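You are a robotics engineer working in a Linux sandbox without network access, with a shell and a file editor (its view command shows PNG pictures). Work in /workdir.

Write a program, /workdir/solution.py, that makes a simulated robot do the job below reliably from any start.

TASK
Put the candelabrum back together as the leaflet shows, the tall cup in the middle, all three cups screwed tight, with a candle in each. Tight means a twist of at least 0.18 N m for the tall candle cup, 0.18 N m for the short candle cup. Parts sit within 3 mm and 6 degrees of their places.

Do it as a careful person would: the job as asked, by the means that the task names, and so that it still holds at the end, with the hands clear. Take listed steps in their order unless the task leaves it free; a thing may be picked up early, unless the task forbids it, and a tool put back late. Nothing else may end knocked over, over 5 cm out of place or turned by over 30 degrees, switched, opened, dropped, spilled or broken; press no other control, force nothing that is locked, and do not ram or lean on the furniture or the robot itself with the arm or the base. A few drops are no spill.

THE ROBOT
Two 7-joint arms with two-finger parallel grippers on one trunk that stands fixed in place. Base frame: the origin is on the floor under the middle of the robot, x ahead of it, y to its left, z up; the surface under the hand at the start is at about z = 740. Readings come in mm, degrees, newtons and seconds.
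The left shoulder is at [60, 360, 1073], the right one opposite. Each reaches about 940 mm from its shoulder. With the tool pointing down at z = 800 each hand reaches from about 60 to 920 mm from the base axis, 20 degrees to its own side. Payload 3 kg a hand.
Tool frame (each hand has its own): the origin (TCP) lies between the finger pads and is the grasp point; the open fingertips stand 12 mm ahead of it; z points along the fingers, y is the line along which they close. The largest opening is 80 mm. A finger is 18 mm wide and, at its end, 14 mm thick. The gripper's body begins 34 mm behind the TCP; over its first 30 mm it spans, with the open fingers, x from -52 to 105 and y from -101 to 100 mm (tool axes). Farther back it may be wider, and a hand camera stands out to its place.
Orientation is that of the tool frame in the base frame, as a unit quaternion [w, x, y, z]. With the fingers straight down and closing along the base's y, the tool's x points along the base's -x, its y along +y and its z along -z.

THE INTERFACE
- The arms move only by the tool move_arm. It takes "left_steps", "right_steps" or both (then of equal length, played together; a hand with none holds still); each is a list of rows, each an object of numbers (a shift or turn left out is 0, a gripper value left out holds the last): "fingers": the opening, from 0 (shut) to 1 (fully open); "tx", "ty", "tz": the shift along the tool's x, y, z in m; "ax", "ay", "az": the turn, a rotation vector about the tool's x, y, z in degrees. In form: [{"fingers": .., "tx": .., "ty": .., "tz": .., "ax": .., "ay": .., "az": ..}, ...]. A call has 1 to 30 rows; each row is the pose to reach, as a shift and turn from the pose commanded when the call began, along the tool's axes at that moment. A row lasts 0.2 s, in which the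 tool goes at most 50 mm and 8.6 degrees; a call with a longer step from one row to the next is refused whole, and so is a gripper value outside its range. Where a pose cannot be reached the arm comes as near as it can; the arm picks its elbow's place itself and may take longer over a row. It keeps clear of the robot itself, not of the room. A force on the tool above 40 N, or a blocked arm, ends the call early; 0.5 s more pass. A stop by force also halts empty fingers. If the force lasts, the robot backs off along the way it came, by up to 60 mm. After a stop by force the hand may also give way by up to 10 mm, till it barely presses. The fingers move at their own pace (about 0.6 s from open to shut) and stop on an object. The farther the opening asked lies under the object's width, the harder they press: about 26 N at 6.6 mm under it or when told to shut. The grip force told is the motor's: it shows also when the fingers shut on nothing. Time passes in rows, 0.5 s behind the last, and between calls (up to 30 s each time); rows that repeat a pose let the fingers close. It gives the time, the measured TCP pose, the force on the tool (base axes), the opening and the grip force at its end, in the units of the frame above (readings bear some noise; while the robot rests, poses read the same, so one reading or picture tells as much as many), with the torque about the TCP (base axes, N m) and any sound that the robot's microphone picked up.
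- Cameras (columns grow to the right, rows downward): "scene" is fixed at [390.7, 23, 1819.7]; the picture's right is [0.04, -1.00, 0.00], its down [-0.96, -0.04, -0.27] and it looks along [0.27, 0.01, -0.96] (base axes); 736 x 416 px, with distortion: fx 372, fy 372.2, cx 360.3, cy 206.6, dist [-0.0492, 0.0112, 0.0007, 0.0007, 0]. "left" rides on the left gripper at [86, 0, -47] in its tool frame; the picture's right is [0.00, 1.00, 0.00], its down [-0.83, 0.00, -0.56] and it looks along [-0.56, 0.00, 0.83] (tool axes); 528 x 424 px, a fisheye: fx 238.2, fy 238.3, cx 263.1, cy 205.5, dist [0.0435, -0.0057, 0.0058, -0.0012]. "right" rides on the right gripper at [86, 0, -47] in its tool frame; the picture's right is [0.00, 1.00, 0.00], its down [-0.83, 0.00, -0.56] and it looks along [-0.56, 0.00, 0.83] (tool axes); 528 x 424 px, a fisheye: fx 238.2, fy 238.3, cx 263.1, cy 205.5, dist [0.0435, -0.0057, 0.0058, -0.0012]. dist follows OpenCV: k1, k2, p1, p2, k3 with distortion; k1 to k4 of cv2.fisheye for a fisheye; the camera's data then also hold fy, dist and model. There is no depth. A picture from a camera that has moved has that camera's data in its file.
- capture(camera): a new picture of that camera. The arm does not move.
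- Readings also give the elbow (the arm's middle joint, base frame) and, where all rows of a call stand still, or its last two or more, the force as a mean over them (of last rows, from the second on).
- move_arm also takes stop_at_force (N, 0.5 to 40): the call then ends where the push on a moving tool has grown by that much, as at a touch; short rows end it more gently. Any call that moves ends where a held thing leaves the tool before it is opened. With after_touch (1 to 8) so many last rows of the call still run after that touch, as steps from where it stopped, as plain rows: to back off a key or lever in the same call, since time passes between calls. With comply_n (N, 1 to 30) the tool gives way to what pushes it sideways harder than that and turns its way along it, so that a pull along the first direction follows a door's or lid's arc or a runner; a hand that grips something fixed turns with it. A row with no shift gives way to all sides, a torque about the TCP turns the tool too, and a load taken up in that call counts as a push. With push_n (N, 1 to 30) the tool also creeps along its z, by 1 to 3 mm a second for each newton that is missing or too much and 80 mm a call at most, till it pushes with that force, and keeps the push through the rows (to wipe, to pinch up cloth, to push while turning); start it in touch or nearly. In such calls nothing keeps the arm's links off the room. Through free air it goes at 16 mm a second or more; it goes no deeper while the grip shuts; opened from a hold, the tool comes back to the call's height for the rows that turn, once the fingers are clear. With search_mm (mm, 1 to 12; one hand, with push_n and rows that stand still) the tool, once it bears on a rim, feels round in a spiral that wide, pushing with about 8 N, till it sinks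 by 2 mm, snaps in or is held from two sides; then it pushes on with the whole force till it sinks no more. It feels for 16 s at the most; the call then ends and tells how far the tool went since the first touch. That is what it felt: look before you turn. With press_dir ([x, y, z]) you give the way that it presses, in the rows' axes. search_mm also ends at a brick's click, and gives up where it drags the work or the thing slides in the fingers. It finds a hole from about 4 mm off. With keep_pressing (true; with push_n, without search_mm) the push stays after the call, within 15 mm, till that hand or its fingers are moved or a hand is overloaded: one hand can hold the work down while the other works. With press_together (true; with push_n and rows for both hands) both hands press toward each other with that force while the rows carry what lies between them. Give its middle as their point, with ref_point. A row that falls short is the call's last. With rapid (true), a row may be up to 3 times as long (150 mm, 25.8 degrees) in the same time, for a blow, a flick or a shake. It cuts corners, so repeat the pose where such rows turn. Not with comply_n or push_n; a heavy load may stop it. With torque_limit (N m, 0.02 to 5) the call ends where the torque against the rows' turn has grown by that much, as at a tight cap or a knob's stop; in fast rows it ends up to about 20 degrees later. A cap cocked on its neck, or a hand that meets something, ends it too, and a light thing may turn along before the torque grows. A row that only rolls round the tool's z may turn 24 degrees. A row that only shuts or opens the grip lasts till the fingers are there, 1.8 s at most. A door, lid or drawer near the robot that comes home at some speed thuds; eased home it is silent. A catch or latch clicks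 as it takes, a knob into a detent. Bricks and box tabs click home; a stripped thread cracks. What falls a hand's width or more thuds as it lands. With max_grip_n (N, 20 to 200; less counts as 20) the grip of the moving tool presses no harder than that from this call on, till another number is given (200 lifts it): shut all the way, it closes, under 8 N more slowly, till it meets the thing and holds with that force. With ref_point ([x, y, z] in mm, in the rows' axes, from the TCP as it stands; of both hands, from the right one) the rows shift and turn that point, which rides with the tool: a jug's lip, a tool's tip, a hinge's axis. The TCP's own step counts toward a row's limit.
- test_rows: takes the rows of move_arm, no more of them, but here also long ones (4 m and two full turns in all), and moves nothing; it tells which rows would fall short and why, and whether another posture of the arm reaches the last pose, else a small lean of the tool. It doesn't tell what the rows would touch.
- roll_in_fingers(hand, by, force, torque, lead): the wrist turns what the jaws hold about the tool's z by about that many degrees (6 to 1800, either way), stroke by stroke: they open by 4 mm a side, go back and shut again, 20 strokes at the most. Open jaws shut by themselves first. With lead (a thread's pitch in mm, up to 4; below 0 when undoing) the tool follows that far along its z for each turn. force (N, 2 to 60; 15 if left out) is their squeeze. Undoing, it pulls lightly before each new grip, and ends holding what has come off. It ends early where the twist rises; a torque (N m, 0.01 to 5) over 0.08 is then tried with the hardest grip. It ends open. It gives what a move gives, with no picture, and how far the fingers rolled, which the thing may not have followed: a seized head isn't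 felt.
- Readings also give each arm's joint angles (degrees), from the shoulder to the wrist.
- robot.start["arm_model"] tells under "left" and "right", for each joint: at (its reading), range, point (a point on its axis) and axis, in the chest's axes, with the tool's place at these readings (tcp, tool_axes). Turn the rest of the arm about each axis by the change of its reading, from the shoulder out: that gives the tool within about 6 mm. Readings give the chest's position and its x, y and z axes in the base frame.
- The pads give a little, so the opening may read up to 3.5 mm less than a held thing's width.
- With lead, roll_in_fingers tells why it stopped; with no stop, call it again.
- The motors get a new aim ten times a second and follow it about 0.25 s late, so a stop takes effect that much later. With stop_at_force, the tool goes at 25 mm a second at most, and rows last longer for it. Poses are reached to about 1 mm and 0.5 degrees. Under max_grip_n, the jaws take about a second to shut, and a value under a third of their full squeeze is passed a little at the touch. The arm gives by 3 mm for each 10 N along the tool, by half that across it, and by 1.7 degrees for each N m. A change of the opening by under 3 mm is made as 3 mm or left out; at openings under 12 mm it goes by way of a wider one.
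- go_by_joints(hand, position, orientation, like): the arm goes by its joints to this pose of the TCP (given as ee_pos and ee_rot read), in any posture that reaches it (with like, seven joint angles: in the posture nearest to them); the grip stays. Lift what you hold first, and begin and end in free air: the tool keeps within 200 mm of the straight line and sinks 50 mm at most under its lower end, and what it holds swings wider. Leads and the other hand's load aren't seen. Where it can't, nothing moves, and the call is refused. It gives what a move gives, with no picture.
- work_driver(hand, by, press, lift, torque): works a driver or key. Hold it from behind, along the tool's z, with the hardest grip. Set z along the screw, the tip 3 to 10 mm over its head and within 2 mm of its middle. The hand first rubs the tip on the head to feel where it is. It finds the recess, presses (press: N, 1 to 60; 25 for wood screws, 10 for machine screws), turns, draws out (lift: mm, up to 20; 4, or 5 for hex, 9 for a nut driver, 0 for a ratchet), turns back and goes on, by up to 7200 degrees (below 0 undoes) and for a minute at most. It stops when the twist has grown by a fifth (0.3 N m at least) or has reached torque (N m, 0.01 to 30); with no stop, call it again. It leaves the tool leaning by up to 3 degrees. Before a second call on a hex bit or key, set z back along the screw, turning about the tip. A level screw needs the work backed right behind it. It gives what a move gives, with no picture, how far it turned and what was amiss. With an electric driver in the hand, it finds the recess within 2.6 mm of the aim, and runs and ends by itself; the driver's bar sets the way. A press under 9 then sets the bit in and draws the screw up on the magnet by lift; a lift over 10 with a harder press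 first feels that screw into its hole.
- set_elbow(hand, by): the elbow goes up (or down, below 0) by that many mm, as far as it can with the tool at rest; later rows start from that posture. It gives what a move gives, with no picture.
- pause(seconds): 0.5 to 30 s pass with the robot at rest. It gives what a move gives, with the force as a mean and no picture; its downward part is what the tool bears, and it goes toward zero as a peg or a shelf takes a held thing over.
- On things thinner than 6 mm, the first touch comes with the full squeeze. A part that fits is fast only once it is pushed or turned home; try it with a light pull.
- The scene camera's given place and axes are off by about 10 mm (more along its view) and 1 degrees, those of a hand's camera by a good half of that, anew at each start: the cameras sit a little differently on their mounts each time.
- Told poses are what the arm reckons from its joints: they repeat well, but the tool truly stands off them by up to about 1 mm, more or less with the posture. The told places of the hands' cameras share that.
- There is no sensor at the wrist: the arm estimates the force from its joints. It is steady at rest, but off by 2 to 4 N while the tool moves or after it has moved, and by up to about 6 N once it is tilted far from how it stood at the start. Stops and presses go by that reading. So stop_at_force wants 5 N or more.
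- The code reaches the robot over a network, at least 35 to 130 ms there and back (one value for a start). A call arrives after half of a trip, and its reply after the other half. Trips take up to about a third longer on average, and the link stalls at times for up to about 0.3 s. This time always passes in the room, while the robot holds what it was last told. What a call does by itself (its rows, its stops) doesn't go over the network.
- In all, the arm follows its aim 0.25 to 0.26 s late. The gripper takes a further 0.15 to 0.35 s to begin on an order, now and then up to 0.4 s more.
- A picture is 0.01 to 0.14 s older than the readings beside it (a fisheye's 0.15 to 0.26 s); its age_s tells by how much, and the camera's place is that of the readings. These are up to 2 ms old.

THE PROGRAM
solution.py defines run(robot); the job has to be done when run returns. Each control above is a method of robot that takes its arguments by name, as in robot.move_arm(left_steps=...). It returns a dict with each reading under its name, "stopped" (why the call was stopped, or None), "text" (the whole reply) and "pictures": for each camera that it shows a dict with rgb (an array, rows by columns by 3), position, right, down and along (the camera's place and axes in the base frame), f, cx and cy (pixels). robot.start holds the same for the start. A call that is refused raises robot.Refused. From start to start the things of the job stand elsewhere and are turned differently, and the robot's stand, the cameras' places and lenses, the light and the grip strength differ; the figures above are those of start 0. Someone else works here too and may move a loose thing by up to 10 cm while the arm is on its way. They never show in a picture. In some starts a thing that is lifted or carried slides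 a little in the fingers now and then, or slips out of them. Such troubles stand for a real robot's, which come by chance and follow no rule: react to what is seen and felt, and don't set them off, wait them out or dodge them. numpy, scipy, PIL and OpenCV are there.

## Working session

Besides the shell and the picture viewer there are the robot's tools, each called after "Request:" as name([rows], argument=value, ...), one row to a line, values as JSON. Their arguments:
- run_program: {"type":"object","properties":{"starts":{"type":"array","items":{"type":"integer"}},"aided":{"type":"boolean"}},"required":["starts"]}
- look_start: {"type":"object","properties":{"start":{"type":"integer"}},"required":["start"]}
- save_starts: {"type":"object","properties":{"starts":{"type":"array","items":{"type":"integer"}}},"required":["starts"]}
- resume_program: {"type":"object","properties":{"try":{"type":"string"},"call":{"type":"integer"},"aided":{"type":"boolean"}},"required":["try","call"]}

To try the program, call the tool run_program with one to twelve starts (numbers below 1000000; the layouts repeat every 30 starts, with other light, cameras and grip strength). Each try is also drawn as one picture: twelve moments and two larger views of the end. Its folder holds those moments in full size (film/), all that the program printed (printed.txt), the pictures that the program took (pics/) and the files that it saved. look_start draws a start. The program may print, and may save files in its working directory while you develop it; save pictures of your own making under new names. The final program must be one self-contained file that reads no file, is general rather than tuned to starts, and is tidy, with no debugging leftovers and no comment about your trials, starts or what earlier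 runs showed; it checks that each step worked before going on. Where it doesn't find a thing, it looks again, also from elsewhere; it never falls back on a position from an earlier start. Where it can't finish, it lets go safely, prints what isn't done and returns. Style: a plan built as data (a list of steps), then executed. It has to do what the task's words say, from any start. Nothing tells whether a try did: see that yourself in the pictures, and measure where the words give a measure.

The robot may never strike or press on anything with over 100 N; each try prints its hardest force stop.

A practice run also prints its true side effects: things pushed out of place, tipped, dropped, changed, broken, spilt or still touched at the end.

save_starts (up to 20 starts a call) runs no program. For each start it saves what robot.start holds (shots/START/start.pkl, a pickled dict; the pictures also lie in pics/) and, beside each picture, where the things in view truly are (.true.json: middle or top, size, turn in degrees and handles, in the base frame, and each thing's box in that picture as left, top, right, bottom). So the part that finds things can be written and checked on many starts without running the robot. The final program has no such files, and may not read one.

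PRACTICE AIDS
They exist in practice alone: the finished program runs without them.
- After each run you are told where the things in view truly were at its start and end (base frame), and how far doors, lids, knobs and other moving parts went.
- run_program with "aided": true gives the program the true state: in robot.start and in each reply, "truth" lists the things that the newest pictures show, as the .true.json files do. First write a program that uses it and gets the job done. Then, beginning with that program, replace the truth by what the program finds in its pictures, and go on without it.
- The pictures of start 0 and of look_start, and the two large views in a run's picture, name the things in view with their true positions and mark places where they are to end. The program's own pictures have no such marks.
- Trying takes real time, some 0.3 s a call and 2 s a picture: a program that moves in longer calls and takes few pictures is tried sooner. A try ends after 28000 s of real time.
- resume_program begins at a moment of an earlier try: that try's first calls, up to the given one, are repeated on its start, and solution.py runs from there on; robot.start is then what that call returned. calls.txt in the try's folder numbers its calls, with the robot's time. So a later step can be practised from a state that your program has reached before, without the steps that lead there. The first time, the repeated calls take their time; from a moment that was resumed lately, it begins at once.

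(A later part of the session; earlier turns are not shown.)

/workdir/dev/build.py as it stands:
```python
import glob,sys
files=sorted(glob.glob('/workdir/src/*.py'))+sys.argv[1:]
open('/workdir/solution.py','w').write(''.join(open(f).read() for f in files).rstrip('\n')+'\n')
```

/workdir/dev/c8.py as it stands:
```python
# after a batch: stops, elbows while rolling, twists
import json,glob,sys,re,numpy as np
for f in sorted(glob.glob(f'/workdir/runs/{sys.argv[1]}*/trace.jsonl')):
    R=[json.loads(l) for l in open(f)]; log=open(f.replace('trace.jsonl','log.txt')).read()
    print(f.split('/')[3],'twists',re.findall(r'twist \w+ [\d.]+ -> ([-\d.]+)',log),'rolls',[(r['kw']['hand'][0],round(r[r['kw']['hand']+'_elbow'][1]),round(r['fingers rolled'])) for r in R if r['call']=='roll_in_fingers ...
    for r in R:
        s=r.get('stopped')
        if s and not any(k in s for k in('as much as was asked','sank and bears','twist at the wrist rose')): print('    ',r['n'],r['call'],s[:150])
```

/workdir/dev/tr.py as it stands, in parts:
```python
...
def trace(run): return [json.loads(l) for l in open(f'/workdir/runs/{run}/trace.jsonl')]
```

Request:
run_program(starts=[219,222,223,224,225,226,227,228,229,230], aided=false)

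```text
start 219: the program ran to its end; ended at 935 s after 398 calls; force stops 0; side effects: none; picture: runs/033_start219/film.png
truly, at the start (base frame, mm): marble base middle [455.0, 275.0, 829.0], turned 23.0 degrees; bell foot middle [768.0, 39.0, 750.0], turned 98.0 degrees; fluted stem middle [596.0, 350.0, 760.0], turned 120.0 degrees; ruby glass ball middle [501.0, 409.0, 754.0], turned -165.0 degrees; beaded collar middle [682.0, 6.0, 745.0], turned 170.0 degrees; cross arm middle [770.0, 426.0, 753.0], turned -80.0 degrees; spool neck middle [467.0, 475.0, 749.0], turned -38.0 degrees; drip pan middle [677.0, 133.0, 745.0], turned -47.0 degrees; dinner candle middle [589.0, 249.0, 773.0], turned 19.0 degrees; drip pan middle [433.0, 80.0, 745.0], turned 81.0 degrees; dinner candle middle [536.0, 43.0, 773.0], turned 178.0 degrees; drip pan middle [577.0, -152.0, 745.0], turned -117.0 degrees; dinner candle middle [786.0, -219.0, 773.0], turned -135.0 degrees; tall candle cup middle [707.0, 269.0, 755.0], turned -86.0 degrees; short candle cup middle [542.0, 130.0, 758.0], turned -102.0 degrees; short candle cup middle [649.0, -68.0, 758.0], turned 165.0 degrees
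truly, at the end (base frame, mm): marble base middle [455.0, 275.0, 829.0], turned 23.0 degrees; bell foot middle [455.0, 275.0, 785.0], turned 101.0 degrees; fluted stem middle [455.0, 275.0, 815.0], turned 122.0 degrees; ruby glass ball middle [455.0, 275.0, 849.0], turned -163.0 degrees; beaded collar middle [456.0, 275.0, 868.0], turned 167.0 degrees; cross arm middle [456.0, 275.0, 886.0], turned -104.0 degrees; drip pan middle [435.0, 193.0, 890.0], turned 84.0 degrees; dinner candle middle [434.0, 192.0, 939.0], turned 20.0 degrees; drip pan middle [455.0, 275.0, 908.0], turned 97.0 degrees; dinner candle middle [477.0, 357.0, 939.0], turned 179.0 degrees; drip pan middle [477.0, 358.0, 890.0], turned 123.0 degrees; dinner candle middle [455.0, 275.0, 966.0], turned -135.0 degrees; tall candle cup middle [455.0, 275.0, 929.0], turned -141.0 degrees; short candle cup middle [477.0, 358.0, 907.0], turned -125.0 degrees; short candle cup middle [435.0, 193.0, 907.0], turned 143.0 degrees; knurled nut middle [610.0, -522.0, 832.0], turned -90.0 degrees
The candelabrum is put together.
calls 398 t 934.9 real 2191

start 222: the program ran to its end; ended at 982 s after 413 calls; force stops 0; side effects: none; picture: runs/033_start222/film.png
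truly, at the start (base frame, mm): marble base middle [740.0, 88.0, 829.0], turned -1.0 degrees; bell foot middle [589.0, 195.0, 750.0], turned -149.0 degrees; fluted stem middle [507.0, 84.0, 760.0], turned 152.0 degrees; ruby glass ball middle [681.0, 314.0, 754.0], turned -122.0 degrees; beaded collar middle [718.0, 236.0, 745.0], turned 135.0 degrees; cross arm middle [426.0, 318.0, 753.0], turned -171.0 degrees; spool neck middle [659.0, 413.0, 749.0], turned 124.0 degrees; drip pan middle [491.0, -28.0, 745.0], turned -94.0 degrees; dinner candle middle [589.0, 53.0, 773.0], turned -176.0 degrees; drip pan middle [415.0, 200.0, 745.0], turned -56.0 degrees; dinner candle middle [533.0, -101.0, 773.0], turned 159.0 degrees; drip pan middle [563.0, -4.0, 745.0], turned -7.0 degrees; dinner candle middle [618.0, -97.0, 773.0], turned 76.0 degrees; tall candle cup middle [377.0, 5.0, 755.0], turned -57.0 degrees; short candle cup middle [679.0, -19.0, 758.0], turned -68.0 degrees; short candle cup middle [673.0, -97.0, 758.0], turned -59.0 degrees
truly, at the end (base frame, mm): marble base middle [740.0, 87.0, 829.0], turned -2.0 degrees; bell foot middle [740.0, 87.0, 785.0], turned -156.0 degrees; fluted stem middle [740.0, 87.0, 815.0], turned 144.0 degrees; ruby glass ball middle [741.0, 87.0, 849.0], turned -130.0 degrees; beaded collar middle [740.0, 88.0, 868.0], turned 142.0 degrees; cross arm middle [740.0, 87.0, 886.0], turned -83.0 degrees; spool neck middle [741.0, 87.0, 894.0], turned 145.0 degrees; drip pan middle [750.0, 3.0, 890.0], turned 7.0 degrees; dinner candle middle [750.0, 3.0, 939.0], turned -175.0 degrees; drip pan middle [730.0, 171.0, 890.0], turned -85.0 degrees; dinner candle middle [740.0, 87.0, 966.0], turned 147.0 degrees; drip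 pan middle [741.0, 87.0, 908.0], turned -1.0 degrees; dinner candle middle [729.0, 172.0, 939.0], turned 83.0 degrees; tall candle cup middle [740.0, 87.0, 929.0], turned -87.0 degrees; short candle cup middle [730.0, 171.0, 907.0], turned -128.0 degrees; short candle cup middle [750.0, 3.0, 907.0], turned -118.0 degrees
Trying again: the drip pan isn't where it was.
Trying again: the drip pan doesn't look as expected.
Trying again: the drip pan slipped out of the fingers.
The candelabrum is put together.
calls 413 t 982.1 real 2177

start 223: the program ran to its end; ended at 989 s after 442 calls; force stops 0; side effects: none; picture: runs/033_start223/film.png
truly, at the start (base frame, mm): marble base middle [584.0, 214.0, 829.0], turned 88.0 degrees; bell foot middle [383.0, 138.0, 750.0], turned -3.0 degrees; fluted stem middle [586.0, 461.0, 760.0], turned -135.0 degrees; ruby glass ball middle [561.0, 368.0, 754.0], turned -150.0 degrees; beaded collar middle [494.0, 376.0, 745.0], turned 37.0 degrees; cross arm middle [777.0, 299.0, 753.0], turned -69.0 degrees; spool neck middle [446.0, 240.0, 749.0], turned -150.0 degrees; drip pan middle [413.0, -9.0, 745.0], turned 103.0 degrees; dinner candle middle [894.0, -29.0, 773.0], turned 18.0 degrees; drip pan middle [622.0, -64.0, 745.0], turned 50.0 degrees; dinner candle middle [669.0, -157.0, 773.0], turned -71.0 degrees; drip pan middle [519.0, -74.0, 745.0], turned -3.0 degrees; dinner candle middle [846.0, -236.0, 773.0], turned 130.0 degrees; tall candle cup middle [598.0, 25.0, 755.0], turned -175.0 degrees; short candle cup middle [746.0, 77.0, 758.0], turned -38.0 degrees; short candle cup middle [646.0, -234.0, 758.0], turned -104.0 degrees
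truly, at the end (base frame, mm): marble base middle [584.0, 214.0, 829.0], turned 87.0 degrees; bell foot middle [585.0, 214.0, 785.0], turned -10.0 degrees; fluted stem middle [584.0, 214.0, 815.0], turned -137.0 degrees; ruby glass ball middle [584.0, 214.0, 849.0], turned -152.0 degrees; beaded collar middle [584.0, 213.0, 868.0], turned 34.0 degrees; cross arm middle [584.0, 214.0, 886.0], turned -106.0 degrees; spool neck middle [584.0, 213.0, 894.0], turned 164.0 degrees; drip pan middle [560.0, 132.0, 890.0], turned -63.0 degrees; dinner candle middle [585.0, 214.0, 966.0], turned 7.0 degrees; drip pan middle [585.0, 214.0, 908.0], turned 48.0 degrees; dinner candle middle [560.0, 133.0, 939.0], turned -73.0 degrees; drip pan middle [608.0, 296.0, 890.0], turned -125.0 degrees; dinner candle middle [609.0, 295.0, 939.0], turned 128.0 degrees; tall candle cup middle [584.0, 214.0, 929.0], turned 165.0 degrees; short candle cup middle [608.0, 296.0, 907.0], turned -58.0 degrees; short candle cup middle [560.0, 133.0, 907.0], turned -123.0 degrees
Trying again: the bell foot slipped out of the fingers.
Trying again: the marble base has shifted.
Trying again: the marble base has shifted.
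The candelabrum is put together.
calls 442 t 989.1 real 2251

start 224: the program ran to its end; ended at 992 s after 413 calls; force stops 0; side effects: none; picture: runs/033_start224/film.png
truly, at the start (base frame, mm): marble base middle [628.0, 184.0, 829.0], turned -129.0 degrees; bell foot middle [368.0, 187.0, 750.0], turned -74.0 degrees; fluted stem middle [642.0, 387.0, 760.0], turned 40.0 degrees; ruby glass ball middle [491.0, 353.0, 754.0], turned -132.0 degrees; beaded collar middle [595.0, 485.0, 745.0], turned -146.0 degrees; cross arm middle [706.0, 433.0, 753.0], turned 89.0 degrees; spool neck middle [782.0, 248.0, 749.0], turned -130.0 degrees; drip pan middle [500.0, -264.0, 745.0], turned 96.0 degrees; dinner candle middle [796.0, 156.0, 773.0], turned -53.0 degrees; drip pan middle [526.0, -53.0, 745.0], turned 20.0 degrees; dinner candle middle [583.0, -228.0, 773.0], turned 80.0 degrees; drip pan middle [394.0, -81.0, 745.0], turned 160.0 degrees; dinner candle middle [846.0, -69.0, 773.0], turned 123.0 degrees; tall candle cup middle [511.0, 26.0, 755.0], turned -64.0 degrees; short candle cup middle [798.0, 78.0, 758.0], turned -59.0 degrees; short candle cup middle [622.0, -131.0, 758.0], turned 118.0 degrees
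truly, at the end (base frame, mm): marble base middle [628.0, 184.0, 829.0], turned -129.0 degrees; bell foot middle [628.0, 184.0, 785.0], turned -77.0 degrees; fluted stem middle [628.0, 184.0, 815.0], turned 36.0 degrees; ruby glass ball middle [628.0, 184.0, 849.0], turned -136.0 degrees; beaded collar middle [628.0, 184.0, 868.0], turned -149.0 degrees; cross arm middle [628.0, 184.0, 886.0], turned 72.0 degrees; spool neck middle [628.0, 184.0, 894.0], turned -118.0 degrees; drip pan middle [655.0, 265.0, 890.0], turned -28.0 degrees; dinner candle middle [602.0, 104.0, 939.0], turned -57.0 degrees; drip pan middle [628.0, 184.0, 908.0], turned -16.0 degrees; dinner candle middle [628.0, 185.0, 966.0], turned 74.0 degrees; drip pan middle [600.0, 103.0, 890.0], turned -158.0 degrees; dinner candle middle [656.0, 265.0, 939.0], turned 150.0 degrees; tall candle cup middle [628.0, 184.0, 929.0], turned -96.0 degrees; short candle cup middle [655.0, 265.0, 907.0], turned -100.0 degrees; short candle cup middle [601.0, 104.0, 907.0], turned 92.0 degrees
Trying again: the drip pan slipped out of the fingers.
Trying again: the marble base has shifted.
The candelabrum is put together.
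calls 413 t 992.2 real 2263

start 225: the program ran to its end; ended at 978 s after 411 calls; force stops 0; side effects: none; picture: runs/033_start225/film.png
truly, at the start (base frame, mm): marble base middle [790.0, 165.0, 829.0], turned 102.0 degrees; bell foot middle [502.0, 256.0, 750.0], turned -129.0 degrees; fluted stem middle [689.0, 487.0, 760.0], turned 67.0 degrees; ruby glass ball middle [496.0, 373.0, 754.0], turned 91.0 degrees; beaded collar middle [615.0, 72.0, 745.0], turned -152.0 degrees; cross arm middle [802.0, 401.0, 753.0], turned -111.0 degrees; spool neck middle [628.0, 424.0, 749.0], turned -142.0 degrees; drip pan middle [658.0, 274.0, 745.0], turned -49.0 degrees; dinner candle middle [456.0, 129.0, 773.0], turned 18.0 degrees; drip pan middle [502.0, -62.0, 745.0], turned -119.0 degrees; dinner candle middle [774.0, 34.0, 773.0], turned -78.0 degrees; drip pan middle [712.0, -9.0, 745.0], turned -104.0 degrees; dinner candle middle [683.0, -233.0, 773.0], turned 90.0 degrees; tall candle cup middle [652.0, 162.0, 755.0], turned -154.0 degrees; short candle cup middle [608.0, -22.0, 758.0], turned -104.0 degrees; short candle cup middle [692.0, -85.0, 758.0], turned -111.0 degrees
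truly, at the end (base frame, mm): marble base middle [790.0, 165.0, 829.0], turned 102.0 degrees; bell foot middle [790.0, 165.0, 785.0], turned -130.0 degrees; fluted stem middle [791.0, 164.0, 815.0], turned 66.0 degrees; ruby glass ball middle [790.0, 165.0, 849.0], turned 90.0 degrees; beaded collar middle [790.0, 165.0, 868.0], turned -142.0 degrees; cross arm middle [791.0, 165.0, 886.0], turned -121.0 degrees; drip pan middle [790.0, 165.0, 908.0], turned 9.0 degrees; dinner candle middle [834.0, 238.0, 939.0], turned 17.0 degrees; drip pan middle [834.0, 238.0, 890.0], turned 119.0 degrees; dinner candle middle [747.0, 93.0, 939.0], turned -78.0 degrees; drip pan middle [746.0, 92.0, 890.0], turned -91.0 degrees; dinner candle middle [789.0, 165.0, 966.0], turned 89.0 degrees; tall candle cup middle [790.0, 165.0, 929.0], turned -101.0 degrees; short candle cup middle [834.0, 238.0, 907.0], turned -125.0 degrees; short candle cup middle [747.0, 92.0, 907.0], turned -133.0 degrees; knurled nut middle [660.0, -522.0, 832.0], turned -90.0 degrees
Trying again: the beaded collar isn't where it was.
Trying again: the beaded collar isn't where it was.
The candelabrum is put together.
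calls 411 t 978.0 real 2289

start 226: the program ran to its end; ended at 944 s after 403 calls; force stops 0; side effects: none; picture: runs/033_start226/film.png
truly, at the start (base frame, mm): marble base middle [698.0, 182.0, 829.0], turned -4.0 degrees; bell foot middle [476.0, 54.0, 750.0], turned -157.0 degrees; fluted stem middle [676.0, 320.0, 760.0], turned 153.0 degrees; ruby glass ball middle [567.0, 487.0, 754.0], turned 110.0 degrees; beaded collar middle [537.0, 235.0, 745.0], turned 137.0 degrees; cross arm middle [795.0, 441.0, 753.0], turned -5.0 degrees; spool neck middle [581.0, 382.0, 749.0], turned -76.0 degrees; drip pan middle [475.0, 156.0, 745.0], turned -142.0 degrees; dinner candle middle [590.0, 215.0, 773.0], turned 78.0 degrees; drip pan middle [738.0, 60.0, 745.0], turned 159.0 degrees; dinner candle middle [555.0, -190.0, 773.0], turned 82.0 degrees; drip pan middle [484.0, -73.0, 745.0], turned 51.0 degrees; dinner candle middle [685.0, -194.0, 773.0], turned 163.0 degrees; tall candle cup middle [666.0, 8.0, 755.0], turned 15.0 degrees; short candle cup middle [670.0, -89.0, 758.0], turned -94.0 degrees; short candle cup middle [618.0, -60.0, 758.0], turned 53.0 degrees
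truly, at the end (base frame, mm): marble base middle [697.0, 184.0, 829.0], turned -6.0 degrees; bell foot middle [697.0, 184.0, 785.0], turned -159.0 degrees; fluted stem middle [697.0, 185.0, 815.0], turned 151.0 degrees; ruby glass ball middle [697.0, 184.0, 849.0], turned 108.0 degrees; beaded collar middle [697.0, 184.0, 868.0], turned 133.0 degrees; cross arm middle [697.0, 185.0, 886.0], turned -108.0 degrees; spool neck middle [697.0, 185.0, 894.0], turned -109.0 degrees; drip pan middle [671.0, 103.0, 890.0], turned -128.0 degrees; dinner candle middle [671.0, 103.0, 939.0], turned 74.0 degrees; drip pan middle [697.0, 184.0, 908.0], turned -128.0 degrees; dinner candle middle [697.0, 184.0, 966.0], turned 82.0 degrees; drip pan middle [723.0, 265.0, 890.0], turned -72.0 degrees; dinner candle middle [724.0, 265.0, 939.0], turned 173.0 degrees; tall candle cup middle [697.0, 184.0, 929.0], turned -15.0 degrees; short candle cup middle [671.0, 104.0, 907.0], turned -129.0 degrees; short candle cup middle [723.0, 265.0, 907.0], turned 34.0 degrees
The candelabrum is put together.
calls 403 t 944.3 real 2235

start 227: the program ran to its end; ended at 940 s after 394 calls; force stops 0; side effects: none; picture: runs/033_start227/film.png
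truly, at the start (base frame, mm): marble base middle [604.0, 190.0, 829.0], turned -9.0 degrees; bell foot middle [470.0, 274.0, 750.0], turned 120.0 degrees; fluted stem middle [512.0, 466.0, 760.0], turned -37.0 degrees; ruby glass ball middle [784.0, 429.0, 754.0], turned 99.0 degrees; beaded collar middle [771.0, 169.0, 745.0], turned -90.0 degrees; cross arm middle [615.0, 387.0, 753.0], turned -175.0 degrees; spool neck middle [654.0, 516.0, 749.0], turned 24.0 degrees; drip pan middle [424.0, 134.0, 745.0], turned -40.0 degrees; dinner candle middle [445.0, -127.0, 773.0], turned 68.0 degrees; drip pan middle [605.0, 10.0, 745.0], turned -145.0 degrees; dinner candle middle [679.0, -76.0, 773.0], turned -23.0 degrees; drip pan middle [526.0, -138.0, 745.0], turned -166.0 degrees; dinner candle middle [648.0, -124.0, 773.0], turned -179.0 degrees; tall candle cup middle [406.0, 4.0, 755.0], turned 112.0 degrees; short candle cup middle [594.0, -118.0, 758.0], turned 24.0 degrees; short candle cup middle [853.0, -130.0, 758.0], turned -166.0 degrees
truly, at the end (base frame, mm): marble base middle [605.0, 190.0, 829.0], turned -10.0 degrees; bell foot middle [604.0, 190.0, 785.0], turned 117.0 degrees; fluted stem middle [605.0, 191.0, 815.0], turned -41.0 degrees; ruby glass ball middle [605.0, 190.0, 849.0], turned 95.0 degrees; beaded collar middle [605.0, 190.0, 868.0], turned -94.0 degrees; cross arm middle [605.0, 190.0, 886.0], turned -109.0 degrees; drip pan middle [577.0, 111.0, 890.0], turned 122.0 degrees; dinner candle middle [605.0, 190.0, 966.0], turned 64.0 degrees; drip pan middle [605.0, 190.0, 908.0], turned 166.0 degrees; dinner candle middle [577.0, 110.0, 939.0], turned -26.0 degrees; drip pan middle [633.0, 271.0, 890.0], turned 84.0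 degrees; dinner candle middle [634.0, 270.0, 939.0], turned 177.0 degrees; tall candle cup middle [605.0, 190.0, 929.0], turned -168.0 degrees; short candle cup middle [633.0, 271.0, 907.0], turned 31.0 degrees; short candle cup middle [577.0, 110.0, 907.0], turned 169.0 degrees; knurled nut middle [610.0, -522.0, 832.0], turned -90.0 degrees
The candelabrum is put together.
calls 394 t 940.1 real 2101

start 228: the program ran to its end; ended at 1008 s after 421 calls; force stops 0; side effects: none; picture: runs/033_start228/film.png
truly, at the start (base frame, mm): marble base middle [707.0, 179.0, 829.0], turned 94.0 degrees; bell foot middle [571.0, 240.0, 750.0], turned 166.0 degrees; fluted stem middle [701.0, 457.0, 760.0], turned -44.0 degrees; ruby glass ball middle [476.0, 384.0, 754.0], turned -167.0 degrees; beaded collar middle [467.0, 90.0, 745.0], turned 72.0 degrees; cross arm middle [638.0, 360.0, 753.0], turned 0.0 degrees; spool neck middle [534.0, 457.0, 749.0], turned 102.0 degrees; drip pan middle [495.0, 302.0, 745.0], turned -175.0 degrees; dinner candle middle [548.0, 41.0, 773.0], turned -54.0 degrees; drip pan middle [672.0, 47.0, 745.0], turned 15.0 degrees; dinner candle middle [658.0, -28.0, 773.0], turned 92.0 degrees; drip pan middle [361.0, 79.0, 745.0], turned 36.0 degrees; dinner candle middle [788.0, -118.0, 773.0], turned 5.0 degrees; tall candle cup middle [591.0, 126.0, 755.0], turned 78.0 degrees; short candle cup middle [467.0, -83.0, 758.0], turned -126.0 degrees; short candle cup middle [919.0, -150.0, 758.0], turned 153.0 degrees
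truly, at the end (base frame, mm): marble base middle [707.0, 178.0, 829.0], turned 93.0 degrees; bell foot middle [707.0, 178.0, 785.0], turned 165.0 degrees; fluted stem middle [708.0, 178.0, 815.0], turned -46.0 degrees; ruby glass ball middle [707.0, 177.0, 849.0], turned -169.0 degrees; beaded collar middle [707.0, 177.0, 868.0], turned 70.0 degrees; cross arm middle [707.0, 177.0, 886.0], turned 88.0 degrees; spool neck middle [707.0, 178.0, 894.0], turned 130.0 degrees; drip pan middle [703.0, 92.0, 890.0], turned -87.0 degrees; dinner candle middle [704.0, 92.0, 939.0], turned -57.0 degrees; drip pan middle [707.0, 178.0, 908.0], turned 13.0 degrees; dinner candle middle [710.0, 263.0, 939.0], turned 90.0 degrees; drip pan middle [710.0, 263.0, 890.0], turned -86.0 degrees; dinner candle middle [708.0, 178.0, 966.0], turned 3.0 degrees; tall candle cup middle [707.0, 178.0, 929.0], turned -140.0 degrees; short candle cup middle [710.0, 262.0, 907.0], turned -153.0 degrees; short candle cup middle [704.0, 92.0, 907.0], turned 82.0 degrees
The candelabrum is put together.
calls 421 t 1007.7 real 2190

start 229: the program ran to its end; ended at 1059 s after 443 calls; force stops 0; side effects: none; picture: runs/033_start229/film.png
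truly, at the start (base frame, mm): marble base middle [605.0, 199.0, 829.0], turned -74.0 degrees; bell foot middle [382.0, 280.0, 750.0], turned -179.0 degrees; fluted stem middle [607.0, 326.0, 760.0], turned 169.0 degrees; ruby glass ball middle [721.0, 344.0, 754.0], turned 8.0 degrees; beaded collar middle [401.0, 520.0, 745.0], turned -30.0 degrees; cross arm middle [780.0, 377.0, 753.0], turned 85.0 degrees; spool neck middle [669.0, 393.0, 749.0], turned 2.0 degrees; drip pan middle [456.0, 187.0, 745.0], turned 170.0 degrees; dinner candle middle [729.0, 122.0, 773.0], turned -125.0 degrees; drip pan middle [530.0, -256.0, 745.0], turned -43.0 degrees; dinner candle middle [548.0, -140.0, 773.0], turned -12.0 degrees; drip pan middle [656.0, -150.0, 745.0], turned -86.0 degrees; dinner candle middle [822.0, -227.0, 773.0], turned 95.0 degrees; tall candle cup middle [811.0, 205.0, 755.0], turned 114.0 degrees; short candle cup middle [657.0, -39.0, 758.0], turned -3.0 degrees; short candle cup middle [911.0, -124.0, 758.0], turned -28.0 degrees
truly, at the end (base frame, mm): marble base middle [606.0, 193.0, 829.0], turned -78.0 degrees; bell foot middle [606.0, 193.0, 785.0], turned 175.0 degrees; fluted stem middle [606.0, 193.0, 815.0], turned 163.0 degrees; ruby glass ball middle [606.0, 193.0, 849.0], turned 1.0 degrees; beaded collar middle [606.0, 194.0, 868.0], turned 23.0 degrees; cross arm middle [606.0, 194.0, 886.0], turned 66.0 degrees; spool neck middle [606.0, 193.0, 894.0], turned -4.0 degrees; drip pan middle [606.0, 193.0, 908.0], turned 163.0 degrees; dinner candle middle [572.0, 115.0, 939.0], turned -119.0 degrees; drip pan middle [640.0, 271.0, 890.0], turned -152.0 degrees; dinner candle middle [640.0, 271.0, 939.0], turned -6.0 degrees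; drip pan middle [573.0, 116.0, 890.0], turned 0.0 degrees; dinner candle middle [607.0, 193.0, 966.0], turned 103.0 degrees; tall candle cup middle [606.0, 193.0, 929.0], turned 81.0 degrees; short candle cup middle [640.0, 272.0, 907.0], turned -15.0 degrees; short candle cup middle [572.0, 116.0, 907.0], turned -39.0 degrees
Trying again: the marble base has shifted.
The candelabrum is put together.
calls 443 t 1059.1 real 2391

start 230: the program ran to its end; ended at 1022 s after 441 calls; force stops 0; side effects: none; picture: runs/033_start230/film.png
truly, at the start (base frame, mm): marble base middle [640.0, 350.0, 829.0], turned 50.0 degrees; bell foot middle [765.0, 167.0, 750.0], turned 129.0 degrees; fluted stem middle [507.0, 448.0, 760.0], turned -113.0 degrees; ruby glass ball middle [707.0, 620.0, 754.0], turned -65.0 degrees; beaded collar middle [452.0, 539.0, 745.0], turned 66.0 degrees; cross arm middle [814.0, 499.0, 753.0], turned -170.0 degrees; spool neck middle [497.0, 328.0, 749.0], turned -132.0 degrees; drip pan middle [466.0, 232.0, 745.0], turned 103.0 degrees; dinner candle middle [402.0, 263.0, 773.0], turned 37.0 degrees; drip pan middle [503.0, -129.0, 745.0], turned 62.0 degrees; dinner candle middle [587.0, -142.0, 773.0], turned 73.0 degrees; drip pan middle [402.0, 66.0, 745.0], turned -129.0 degrees; dinner candle middle [898.0, -76.0, 773.0], turned 35.0 degrees; tall candle cup middle [621.0, 111.0, 755.0], turned 170.0 degrees; short candle cup middle [597.0, 17.0, 758.0], turned -38.0 degrees; short candle cup middle [632.0, -67.0, 758.0], turned -73.0 degrees
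truly, at the end (base frame, mm): marble base middle [640.0, 349.0, 829.0], turned 50.0 degrees; bell foot middle [640.0, 349.0, 785.0], turned 128.0 degrees; fluted stem middle [640.0, 349.0, 815.0], turned -125.0 degrees; ruby glass ball middle [640.0, 349.0, 849.0], turned -67.0 degrees; beaded collar middle [640.0, 350.0, 868.0], turned 65.0 degrees; cross arm middle [640.0, 349.0, 886.0], turned 88.0 degrees; spool neck middle [640.0, 349.0, 894.0], turned 164.0 degrees; drip pan middle [640.0, 349.0, 908.0], turned 102.0 degrees; dinner candle middle [637.0, 264.0, 939.0], turned 36.0 degrees; drip pan middle [642.0, 435.0, 890.0], turned -30.0 degrees; dinner candle middle [643.0, 434.0, 939.0], turned 71.0 degrees; drip pan middle [637.0, 264.0, 890.0], turned -67.0 degrees; dinner candle middle [640.0, 349.0, 966.0], turned 18.0 degrees; tall candle cup middle [640.0, 349.0, 929.0], turned -1.0 degrees; short candle cup middle [642.0, 434.0, 907.0], turned -59.0 degrees; short candle cup middle [637.0, 264.0, 907.0], turned -92.0 degrees
Trying again: the fluted stem slipped out of the fingers.
Trying again: the short candle cup slipped out of the fingers.
The candelabrum is put together.
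calls 441 t 1021.9 real 2349
```

```bash
cd /workdir && python dev/build.py && md5sum solution.py /tmp/solution_032.py runs/032_start210/solution.py && /tmp/py dev/c8.py 033
```

```text
69e4a36db30915d83016f1785ffb8d6b  solution.py
69e4a36db30915d83016f1785ffb8d6b  /tmp/solution_032.py
69e4a36db30915d83016f1785ffb8d6b  runs/032_start210/solution.py
033_start219 twists ['0.34', '0.39', '0.39'] rolls [('l', 369, 720), ('l', 363, 370), ('l', 367, 720), ('l', 365, 386), ('l', 346, 720), ('l', 344, 386)]
033_start222 twists ['0.32', '0.33', '0.28'] rolls [('l', 293, 720), ('l', 279, 357), ('l', 334, 720), ('l', 307, 356), ('r', -217, 720), ('r', -223, 396)]
     244 move_arm stopped in row 5 (left hand): the held thing left the tool; the commanded pose is now the measured one
033_start223 twists ['0.19', '0.14', '0.33', '0.18'] rolls [('l', 332, 720), ('l', 330, 372), ('l', 354, 720), ('l', 350, 396), ('l', 345, 2), ('r', -192, 720), ('r', -195, 393)]
     36 move_arm stopped in row 7 (left hand): the held thing left the tool; the commanded pose is now the measured one
033_start224 twists ['0.34', '0.38', '0.36'] rolls [('l', 331, 720), ('l', 323, 370), ('l', 357, 720), ('l', 342, 370), ('l', 313, 720), ('l', 300, 393)]
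     126 move_arm stopped in row 4 (left hand): the held thing left the tool; the commanded pose is now the measured one
033_start225 twists ['0.36', '0.26', '0.36'] rolls [('l', 316, 720), ('l', 296, 356), ('l', 332, 720), ('l', 320, 357), ('l', 295, 720), ('l', 271, 357)]
033_start226 twists ['0.24', '0.15', '0.26', '0.31'] rolls [('l', 334, 720), ('l', 319, 382), ('l', 364, 720), ('l', 340, 376), ('l', 333, 1), ('l', 312, 720), ('l', 286, 356)]
033_start227 twists ['0.42', '0.39', '0.42'] rolls [('l', 331, 720), ('l', 325, 371), ('l', 355, 720), ('l', 346, 371), ('r', -202, 720), ('r', -204, 371)]
033_start228 twists ['0.44', '0.43', '0.44'] rolls [('l', 336, 720), ('l', 314, 356), ('l', 361, 720), ('l', 338, 357), ('r', -183, 720), ('r', -190, 357)]
033_start229 twists ['0.34', '0.19', '0.25'] rolls [('l', 334, 720), ('l', 328, 386), ('l', 356, 720), ('l', 345, 393), ('l', 314, 720), ('l', 305, 393)]
033_start230 twists ['0.31', '0.24', '0.36'] rolls [('l', 368, 720), ('l', 361, 357), ('l', 391, 720), ('l', 376, 356), ('l', 354, 720), ('l', 341, 363)]
     50 move_arm stopped in row 9 (left hand): the held thing left the tool; the commanded pose is now the measured one
     317 move_arm stopped in row 4 (left hand): the held thing left the tool; the commanded pose is now the measured one
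```

```bash
cd /workdir && cat runs/032_start219/printed.txt; echo; awk '{print $1,$2,$4}' runs/032_start219/calls.txt | awk 'NR>1{d=$2-p; if(d>6) print $1,$2,$3,"dt="d} {p=$2}' | head -60 | paste - - - ; ls runs/032_start219/pics | grep png | tr '\n' ' '
```

```text
Trying again: the ruby glass ball isn't where it was.
Trying again: the drip pan slipped out of the fingers.
The candelabrum is put together.

31 81.9 move_arm dt=27.4	59 139.2 move_arm dt=10.4	99 213.4 move_arm dt=8.3
112 240.5 move_arm dt=7.1	116 249.5 move_arm dt=6.2	148 312.6 move_arm dt=11.7
155 326.1 move_arm dt=6.5	185 418.5 roll_in_fingers dt=54.6	192 465.4 roll_in_fingers dt=40.6
275 635.3 roll_in_fingers dt=54.1	282 682.0 roll_in_fingers dt=40.2	325 787.4 roll_in_fingers dt=53.9
332 833.9 roll_in_fingers dt=40.3	385 915.0 move_arm dt=6.6	
000_left.png 000_right.png 000_scene.png 006_right.png 008_right.png 011_right.png 013_right.png 016_right.png 022_left.png 025_left.png 027_left.png 030_left.png 032_left.png 035_left.png 037_left.png 040_left.png 042_left.png 049_left.png 056_left.png 058_left.png 061_left.png 063_left.png 069_left.png 077_left.png 082_left.png 084_left.png 088_left.png 090_left.png 096_left.png 101_left.png 104_left.png 106_left.png 112_left.png 119_left.png 121_left.png 123_left.png 129_left.png 139_left.png 143_left.png 146_left.png 151_left.png 158_left.png 160_left.png 162_left.png 168_left.png 174_left.png 177_left.png 179_left.png 184_left.png 193_left.png 195_left.png 201_left.png 206_left.png 212_left.png 220_left.png 246_left.png 249_left.png 251_left.png 258_left.png 260_left.png 262_left.png 268_left.png 273_left.png 275_left.png 277_left.png 283_left.png 289_left.png 291_left.png 293_left.png 298_left.png 303_left.png 308_left.png 316_left.png 342_left.png 344_left.png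 346_left.png 352_left.png 357_left.png 361_left.png 369_left.png 396_left.png 399_left.png 401_left.png 407_left.png 412_left.png 414_left.png 416_left.png 421_left.png 426_left.png 434_right.png 436_right.png 441_right.png 456_left.png 458_left.png 463_left.png 469_left.png 
```

```bash
cd /workdir && cat dev/tw.py; /tmp/py dev/tw.py 033 | cut -c1-220
```

```text
import json,glob,sys,re,numpy as np
np.set_printoptions(precision=2,suppress=True,linewidth=200)
A=[]
for f in sorted(sum((glob.glob(f'/workdir/runs/{a}*/trace.jsonl') for a in sys.argv[1:]),[])):
    R=[json.loads(l) for l in open(f)]; out=[]; full=[]
    for i,r in enumerate(R):
        if r['kw'].get('max_grip_n',200)<200:
            h='left' if 'left_steps' in r['kw'] else 'right'; T=lambda rs:np.array([q[h+'_ft_torque'][2] for q in rs])
            idle=np.r_[T(R[i-4:i]),T(R[i+10:i+14])].mean(); felt=T(R[i+1:i+9])-idle; g=np.mean([q[h+'_gripper_force'] for q in R[i+1:i+9]])
            out.append(f'{h[0]} {g:.0f}N {felt[2:].mean():.2f}'); A.append([g,*felt])
    print(f.split('/')[3][-3:],' | '.join(out),'full',max(r.get('left_gripper_force',0) for r in R),max(r.get('right_gripper_force',0) for r in R))
A=np.array(A)
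for lo,hi in ((0,28),(28,33),(33,38),(38,60)):
    k=(A[:,0]>=lo)&(A[:,0]<hi)
    if k.any(): print(lo,hi,k.sum(),A[k].mean(0),'sd',A[k,3:].mean(1).std().round(3))
219 l 38N 0.34 | l 37N 0.39 | l 38N 0.39 full 38.7 38.2
222 l 33N 0.32 | l 33N 0.33 | r 33N 0.28 full 33.7 33.6
223 l 23N 0.19 | l 23N 0.14 | l 23N 0.33 | r 23N 0.18 full 23.8 23.6
224 l 36N 0.34 | l 36N 0.38 | l 36N 0.36 full 36.8 36.2
225 l 31N 0.36 | l 31N 0.26 | l 31N 0.36 full 31.7 31.4
226 l 22N 0.24 | l 22N 0.15 | l 22N 0.26 | l 22N 0.31 full 22.9 0.2
227 l 35N 0.42 | l 34N 0.39 | r 35N 0.42 full 36.0 35.5
228 l 40N 0.44 | l 40N 0.43 | r 40N 0.44 full 40.6 40.5
229 l 29N 0.34 | l 29N 0.19 | l 29N 0.25 full 29.9 29.2
230 l 30N 0.31 | l 30N 0.24 | l 30N 0.36 full 30.5 30.4
0 28 8 [22.35  0.16  0.14  0.26  0.27  0.2   0.17  0.19  0.26] sd 0.065
28 33 9 [29.98  0.3   0.29  0.32  0.34  0.3   0.24  0.27  0.3 ] sd 0.058
33 38 11 [35.16  0.34  0.36  0.37  0.4   0.38  0.33  0.35  0.37] sd 0.044
38 60 4 [39.51  0.31  0.39  0.43  0.41  0.37  0.34  0.46  0.47] sd 0.041
```

```bash
cd /workdir && python - <<'E'
import json
R=[json.loads(l) for l in open('runs/033_start223/trace.jsonl')]
print(R[5].keys())
for r in R:
    if r['call']=='roll_in_fingers':
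        print(r['n'],r['kw'],r.get('stopped'))
        print('   ',(r.get('text') or '')[:700].replace('\n',' | '))
E
```

```text
dict_keys(['stopped', 't', 'left_ee_pos', 'left_ee_rot', 'left_ft_force', 'left_mean force', 'left_ft_torque', 'left_gripper_width', 'left_gripper_force', 'left_joint angles', 'left_elbow', 'right_ee_pos', 'right_ee_rot', 'right_ft_force', 'right_mean force', 'right_ft_torque', 'right_gripper_width', 'right_gripper_force', 'right_joint angles', 'right_elbow', "right joints allow a turn about the tool's z of", 'text', 'n', 'call', 'real', 'kw'])
184 {'hand': 'left', 'by': 720, 'force': 25, 'torque': 0.25, 'lead': 1.25} NoneTraceback (most recent call last):
  File "<stdin>", line 7, in <module>
AttributeError: 'list' object has no attribute 'replace'
```

```bash
cd /workdir && cat > /tmp/pool.py <<'E'
import json,glob,numpy as np
A=[];full=[]
for f in sorted(glob.glob('/workdir/runs/0*/trace.jsonl')):
    try: R=[json.loads(l) for l in open(f)]
    except Exception: continue
    g=max(max(r.get('left_gripper_force',0) or 0,r.get('right_gripper_force',0) or 0) for r in R)
    if g>5: full.append((g,f.split('/')[3]))
    if f.split('/')[3][:3] not in ('029','030','031','033'): continue
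    for i,r in enumerate(R):
        if r['kw'].get('max_grip_n',200)<200:
            h='left' if 'left_steps' in r['kw'] else 'right'; T=lambda rs:np.array([q[h+'_ft_torque'][2] for q in rs])
            idle=np.r_[T(R[i-4:i]),T(R[i+10:i+14])].mean(); felt=T(R[i+1:i+9])-idle
            A.append([np.mean([q[h+'_gripper_force'] for q in R[i+1:i+9]]),felt[2:].mean()])
A=np.array(A); full.sort()
print('weakest grips',full[:8],'strongest',full[-1],'n',len(full))
k=(A[:,0]*A[:,1]).sum()/(A[:,0]**2).sum(); res=A[:,1]-k*A[:,0]
print('n',len(A),'slope',k,'+-',res.std()/np.sqrt((A[:,0]**2).sum()),'resid sd',res.std())
for lo,hi in ((0,25),(25,30),(30,35),(35,60)):
    m=(A[:,0]>=lo)&(A[:,0]<hi)
    print(lo,hi,m.sum(),'grip %.1f twist %.3f +- %.3f'%(A[m,0].mean(),A[m,1].mean(),A[m,1].std(ddof=1)/np.sqrt(m.sum())))
# noise of the reading with open fingers
N=[]
for f in sorted(glob.glob('/workdir/runs/03[013]*/trace.jsonl')):
    R=[json.loads(l) for l in open(f)]
    for i,r in enumerate(R):
        if r['kw'].get('max_grip_n',200)<200:
            h='left' if 'left_steps' in r['kw'] else 'right'
            N.append(np.std([q[h+'_ft_torque'][2] for q in R[i-4:i]+R[i+10:i+14]],ddof=1))
s=np.sqrt(np.mean(np.square(N))); print('idle sd',s,'-> expected sd of one twist',s*np.sqrt(1/6+1/8))
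E
python /tmp/pool.py
```

```text
weakest grips [(21.0, '021_start33'), (22.7, '030_start163'), (22.8, '031_start204'), (22.9, '033_start226'), (23.8, '033_start223'), (23.9, '021_start37'), (24.6, '022_start63'), (24.7, '026_start100')] strongest (44.9, '031_start184') n 80
n 125 slope 0.010747403657784236 +- 0.00016645572016526206 resid sd 0.060008634146219236
0 25 25 grip 23.0 twist 0.246 +- 0.016
25 30 36 grip 27.8 twist 0.308 +- 0.012
30 35 23 grip 32.1 twist 0.342 +- 0.012
35 60 41 grip 39.8 twist 0.423 +- 0.007
idle sd 0.07043980187069981 -> expected sd of one twist 0.03804184089760253
```

```bash
cd /workdir && python - <<'E'
import json
R=[json.loads(l) for l in open('runs/033_start223/trace.jsonl')]
for r in R:
    if r['call']=='roll_in_fingers':
        t=r.get('text'); t=' '.join(map(str,t)) if isinstance(t,list) else str(t)
        print(r['n'],r.get('stopped'),'|',t[:260].replace('\n',' | '))
E
echo; sed -n '52,66p;94,104p;140,158p' runs/032_start219/calls.txt | paste - - - -; echo; grep -n -E "search|push_n" runs/033_start219/trace.jsonl | cut -c1-140
```

```text
184 None | fingers rolled: 720.0 strokes: 5
191 the twist at the wrist rose to the torque asked for | fingers rolled: 372.0 strokes: 4 stopped: the twist at the wrist rose to the torque asked for
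266 None | fingers rolled: 720.0 strokes: 5
273 the twist at the wrist rose to the torque asked for | fingers rolled: 396.0 strokes: 4 stopped: the twist at the wrist rose to the torque asked for
300 the twist at the wrist rose to the torque asked for | fingers rolled: 2.0 strokes: 2 stopped: the twist at the wrist rose to the torque asked for
344 None | fingers rolled: 720.0 strokes: 5
351 the twist at the wrist rose to the torque asked for | fingers rolled: 393.0 strokes: 4 stopped: the twist at the wrist rose to the torque asked for

52 117.2 s move_arm	53 119.0 s move_arm	54 120.7 s move_arm	55 124.7 s move_arm
56 124.8 s capture	57 126.7 s move_arm	58 128.8 s move_arm	59 139.2 s move_arm
60 140.4 s move_arm	61 142.2 s move_arm	62 142.2 s capture	63 146.4 s move_arm
64 147.8 s go_by_joints	65 149.5 s move_arm	66 149.6 s capture	94 198.5 s move_arm
95 202.3 s move_arm	96 203.4 s move_arm	97 205.0 s move_arm	98 205.1 s capture
99 213.4 s move_arm	100 213.4 s capture	101 215.4 s move_arm	102 215.4 s capture
103 217.0 s move_arm	104 218.9 s move_arm	140 290.7 s move_arm	141 290.8 s capture
142 292.8 s move_arm	143 294.1 s move_arm	144 298.5 s move_arm	145 299.5 s move_arm
146 300.9 s move_arm	147 300.9 s capture	148 312.6 s move_arm	149 312.6 s capture
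150 314.5 s move_arm	151 314.6 s capture	152 316.1 s move_arm	153 317.9 s move_arm
154 319.6 s move_arm	155 326.1 s move_arm	156 326.1 s capture	157 327.6 s move_arm
158 328.8 s move_arm			

58:{"stopped": "stopped in row 3 (left hand): it sank and bears again, or is held from two sides; the commanded pose is now the measured one
101:{"stopped": "stopped in row 3 (left hand): it sank and bears again, or is held from two sides; the commanded pose is now the measured on
```

```bash
cd /workdir && python - <<'E'
import json
a=[l.split() for l in open('runs/032_start219/calls.txt')]
b=[l.split() for l in open('runs/033_start219/calls.txt')]
def show(x,lo,hi):
    print(' '.join(f"{x[i][0]}:{x[i][3][0]}{float(x[i][1])-float(x[i-1][1]):.1f}" for i in range(lo,min(hi,len(x)))))
print('032');show(a,36,180);print();show(a,213,275);print();show(a,300,325);print();show(a,352,430)
print('033');show(b,36,150)
E
cat > solution.py <<'E'
def run(robot):
    print(robot.start.get("stopped"))
    print({k: robot.start[k] for k in ("t", "left_ee_pos", "left_ft_force", "left_gripper_width")})
E
```

```text
032
37:m1.7 38:m5.5 39:c0.0 40:m2.0 41:m2.1 42:m5.7 43:m1.2 44:m1.5 45:c0.1 46:m2.3 47:c0.1 48:m4.7 49:c0.0 50:m1.9 51:c0.0 52:m1.4 53:m1.8 54:m1.7 55:m4.0 56:c0.1 57:m1.9 58:m2.1 59:m10.4 60:m1.2 61:m1.8 62:c0.0 63:m4.2 64:g1.4 65:m1.7 66:c0.1 67:m1.9 68:c0.0 69:m1.6 70:m4.2 71:c0.0 72:m1.8 73:c0.1 74:m1.3 75:m1.8 76:m1.7 77:m4.2 78:c0.0 79:m1.8 80:m3.6 81:m1.1 82:m1.6 83:c0.0 84:m5.8 85:c0.1 86:m1.9 87:c0.1 88:m1.5 89:m1.8 90:m1.7 91:m5.3 92:c0.1 93:m1.8 94:m2.1 95:m3.8 96:m1.1 97:m1.6 98:c0.1 99:m8.3 100:c0.0 101:m2.0 102:c0.0 103:m1.6 104:m1.9 105:m1.9 106:m5.1 107:c0.1 108:m2.0 109:m1.3 110:m3.2 111:m0.9 112:m7.1 113:m1.1 114:m1.6 115:c0.1 116:m6.2 117:g1.6 118:m1.7 119:c0.1 120:m1.8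 121:c0.1 122:m1.4 123:m1.8 124:m1.2 125:m4.2 126:c0.0 127:m2.0 128:m1.3 129:m6.0 130:m1.0 131:m1.4 132:c0.0 133:m4.1 134:c0.0 135:m1.9 136:c0.0 137:m1.6 138:m1.8 139:m1.7 140:m4.5 141:c0.1 142:m2.0 143:m1.3 144:m4.4 145:m1.0 146:m1.4 147:c0.0 148:m11.7 149:c0.0 150:m1.9 151:c0.1 152:m1.5 153:m1.8 154:m1.7 155:m6.5 156:c0.0 157:m1.5 158:m1.2 159:m1.1 160:m1.0 161:m1.1 162:m1.2 163:m3.2 164:c0.1 165:m1.8 166:c0.1 167:m1.5 168:m1.8 169:m1.7 170:m4.6 171:c0.1 172:m1.7 173:m1.6 174:m1.2 175:m1.2 176:c0.1 177:m1.9 178:g1.4 179:m1.6 180:g0.8

214:c0.0 215:m3.9 216:c0.0 217:m1.8 218:c0.1 219:m1.7 220:m1.7 221:m1.2 222:m1.7 223:m1.4 224:m3.9 225:c0.1 226:m2.3 227:c0.0 228:m1.9 229:c0.1 230:m1.5 231:m1.8 232:m1.9 233:m4.7 234:c0.0 235:m2.0 236:m2.0 237:m1.2 238:m1.4 239:c0.0 240:m4.5 241:c0.1 242:m1.8 243:c0.0 244:m1.7 245:m1.7 246:m1.7 247:m4.2 248:m3.4 249:c0.0 250:m1.9 251:m2.1 252:m1.2 253:m1.3 254:c0.1 255:m4.5 256:c0.0 257:m1.9 258:c0.0 259:m1.7 260:m1.7 261:m1.7 262:m5.0 263:c0.0 264:m1.8 265:m1.7 266:m1.1 267:m1.2 268:c0.1 269:m2.8 270:g1.4 271:m1.1 272:c0.0 273:m1.7 274:m1.7 275:r54.1

301:m0.8 302:m1.9 303:m1.2 304:c0.0 305:m4.7 306:c0.1 307:m1.8 308:c0.0 309:m1.8 310:m1.7 311:m1.7 312:m4.9 313:c0.1 314:m1.9 315:m1.7 316:m1.2 317:m1.2 318:c0.0 319:m3.4 320:g0.8 321:m1.1 322:c0.0 323:m1.7 324:m1.6 325:r53.9

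353:m2.0 354:m1.2 355:c0.0 356:m5.2 357:m4.1 358:c0.1 359:m1.8 360:c0.0 361:m1.6 362:m1.9 363:m0.9 364:m4.3 365:c0.0 366:m2.0 367:m2.1 368:m1.0 369:m1.4 370:c0.0 371:m3.6 372:c0.1 373:m1.6 374:c0.1 375:m1.7 376:m1.9 377:m1.1 378:m5.4 379:c0.0 380:m2.0 381:m2.2 382:m1.2 383:m1.4 384:c0.0 385:m6.6 386:g1.2 387:m2.1 388:g1.1 389:m1.4 390:m5.4 391:c0.1 392:m1.6 393:c0.1 394:m1.2 395:m1.9 396:m1.2 397:m5.6 398:c0.0 399:m1.5 400:m1.7 401:m1.2 402:m1.3 403:m4.0 404:g0.9 405:m1.1 406:g1.0 407:m0.9 408:g1.0 409:m2.2 410:m2.5 411:g1.2 412:m2.6 413:c0.0 414:m1.7 415:c0.1 416:m1.6 417:m1.9 418:m1.5 419:m5.2 420:c0.0 421:m2.2 422:m2.2 423:m1.2 424:m1.4 425:c0.0 426:m2.0 427:g1.1 428:m1.8 429:m1.0
033
37:m1.7 38:m5.6 39:c0.0 40:m2.0 41:m3.4 42:m1.2 43:m1.6 44:c0.0 45:m5.7 46:c0.0 47:m1.9 48:c0.0 49:m1.4 50:m1.8 51:m1.7 52:m3.6 53:g1.4 54:m1.4 55:c0.0 56:m1.9 57:m1.3 58:m10.9 59:m1.2 60:m1.8 61:c0.0 62:m4.5 63:c0.1 64:m1.9 65:c0.0 66:m1.4 67:m1.8 68:m1.7 69:m4.2 70:c0.1 71:m1.9 72:m3.6 73:m1.1 74:m1.6 75:c0.1 76:m5.7 77:c0.0 78:m1.9 79:c0.0 80:m1.5 81:m1.8 82:m1.7 83:m5.0 84:c0.1 85:m1.9 86:m3.4 87:m1.0 88:m1.6 89:c0.0 90:m8.6 91:c0.1 92:m1.9 93:c0.0 94:m1.5 95:m1.9 96:m1.7 97:m5.0 98:c0.1 99:m1.9 100:m1.4 101:m6.7 102:m1.2 103:m1.6 104:c0.0 105:m6.3 106:g1.5 107:m2.0 108:c0.0 109:m1.8 110:c0.1 111:m1.5 112:m1.8 113:m1.1 114:m4.3 115:c0.1 116:m2.0 117:m3.1 118:m1.1 119:m1.4 120:c0.1 121:m4.0 122:c0.1 123:m1.8 124:c0.1 125:m1.5 126:m1.7 127:m1.7 128:m4.4 129:c0.1 130:m2.0 131:m2.1 132:m1.1 133:m1.4 134:c0.0 135:m11.7 136:c0.0 137:m1.9 138:c0.1 139:m1.5 140:m1.8 141:m1.2 142:m6.5 143:c0.1 144:m1.4 145:m1.3 146:m1.1 147:m1.0 148:m1.0 149:m1.2 150:m3.5
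```

Request:
resume_program(try="032_start219", call=59)

```text
start 219: the program ran to its end; ended at 139 s after 0 calls; force stops 0; side effects: cand stem is still touched; cand base is still touched; picture: runs/034_start219/film.png
truly, at the start (base frame, mm): marble base middle [455.0, 275.0, 829.0], turned 23.0 degrees; bell foot middle [768.0, 39.0, 750.0], turned 98.0 degrees; fluted stem middle [596.0, 350.0, 760.0], turned 120.0 degrees; ruby glass ball middle [501.0, 409.0, 754.0], turned -165.0 degrees; beaded collar middle [682.0, 6.0, 745.0], turned 170.0 degrees; cross arm middle [770.0, 426.0, 753.0], turned -80.0 degrees; spool neck middle [467.0, 475.0, 749.0], turned -38.0 degrees; drip pan middle [677.0, 133.0, 745.0], turned -47.0 degrees; dinner candle middle [589.0, 249.0, 773.0], turned 19.0 degrees; drip pan middle [433.0, 80.0, 745.0], turned 81.0 degrees; dinner candle middle [536.0, 43.0, 773.0], turned 178.0 degrees; drip pan middle [577.0, -152.0, 745.0], turned -117.0 degrees; dinner candle middle [786.0, -219.0, 773.0], turned -135.0 degrees; tall candle cup middle [707.0, 269.0, 755.0], turned -86.0 degrees; short candle cup middle [542.0, 130.0, 758.0], turned -102.0 degrees; short candle cup middle [649.0, -68.0, 758.0], turned 165.0 degrees
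truly, at the end (base frame, mm): marble base middle [455.0, 275.0, 829.0], turned 23.0 degrees; bell foot middle [455.0, 275.0, 785.0], turned 101.0 degrees; fluted stem middle [455.0, 275.0, 866.0], turned 121.0 degrees; ruby glass ball middle [501.0, 409.0, 754.0], turned -165.0 degrees; beaded collar middle [682.0, 6.0, 745.0], turned 170.0 degrees; cross arm middle [770.0, 426.0, 753.0], turned -80.0 degrees; spool neck middle [467.0, 475.0, 749.0], turned -38.0 degrees; drip pan middle [677.0, 133.0, 745.0], turned -47.0 degrees; dinner candle middle [589.0, 249.0, 773.0], turned 19.0 degrees; drip pan middle [433.0, 80.0, 745.0], turned 81.0 degrees; dinner candle middle [536.0, 43.0, 773.0], turned 178.0 degrees; drip pan middle [577.0, -152.0, 745.0], turned -117.0 degrees; dinner candle middle [786.0, -219.0, 773.0], turned -135.0 degrees; tall candle cup middle [707.0, 269.0, 755.0], turned -86.0 degrees; short candle cup middle [542.0, 130.0, 758.0], turned -102.0 degrees; short candle cup middle [649.0, -68.0, 758.0], turned 165.0 degrees
stopped in row 3 (left hand): it sank and bears again, or is held from two sides; the commanded pose is now the measured one
{'t': 139.2, 'left_ee_pos': [454.8, 275.1, 884.6], 'left_ft_force': [0.8, -1.6, -1.0], 'left_gripper_width': 26.2}
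```

```bash
cd /workdir && cp /tmp/solution_032.py solution.py && md5sum solution.py
```

```text
69e4a36db30915d83016f1785ffb8d6b  solution.py
```

```bash
cd /workdir && cat > solution.py <<'E'
def run(robot):
    print(robot.start.get("stopped"))
    print({k: robot.start[k] for k in ("t", "left_ee_pos", "left_ft_force", "left_gripper_width")})
E
```

```text
(no output)
```

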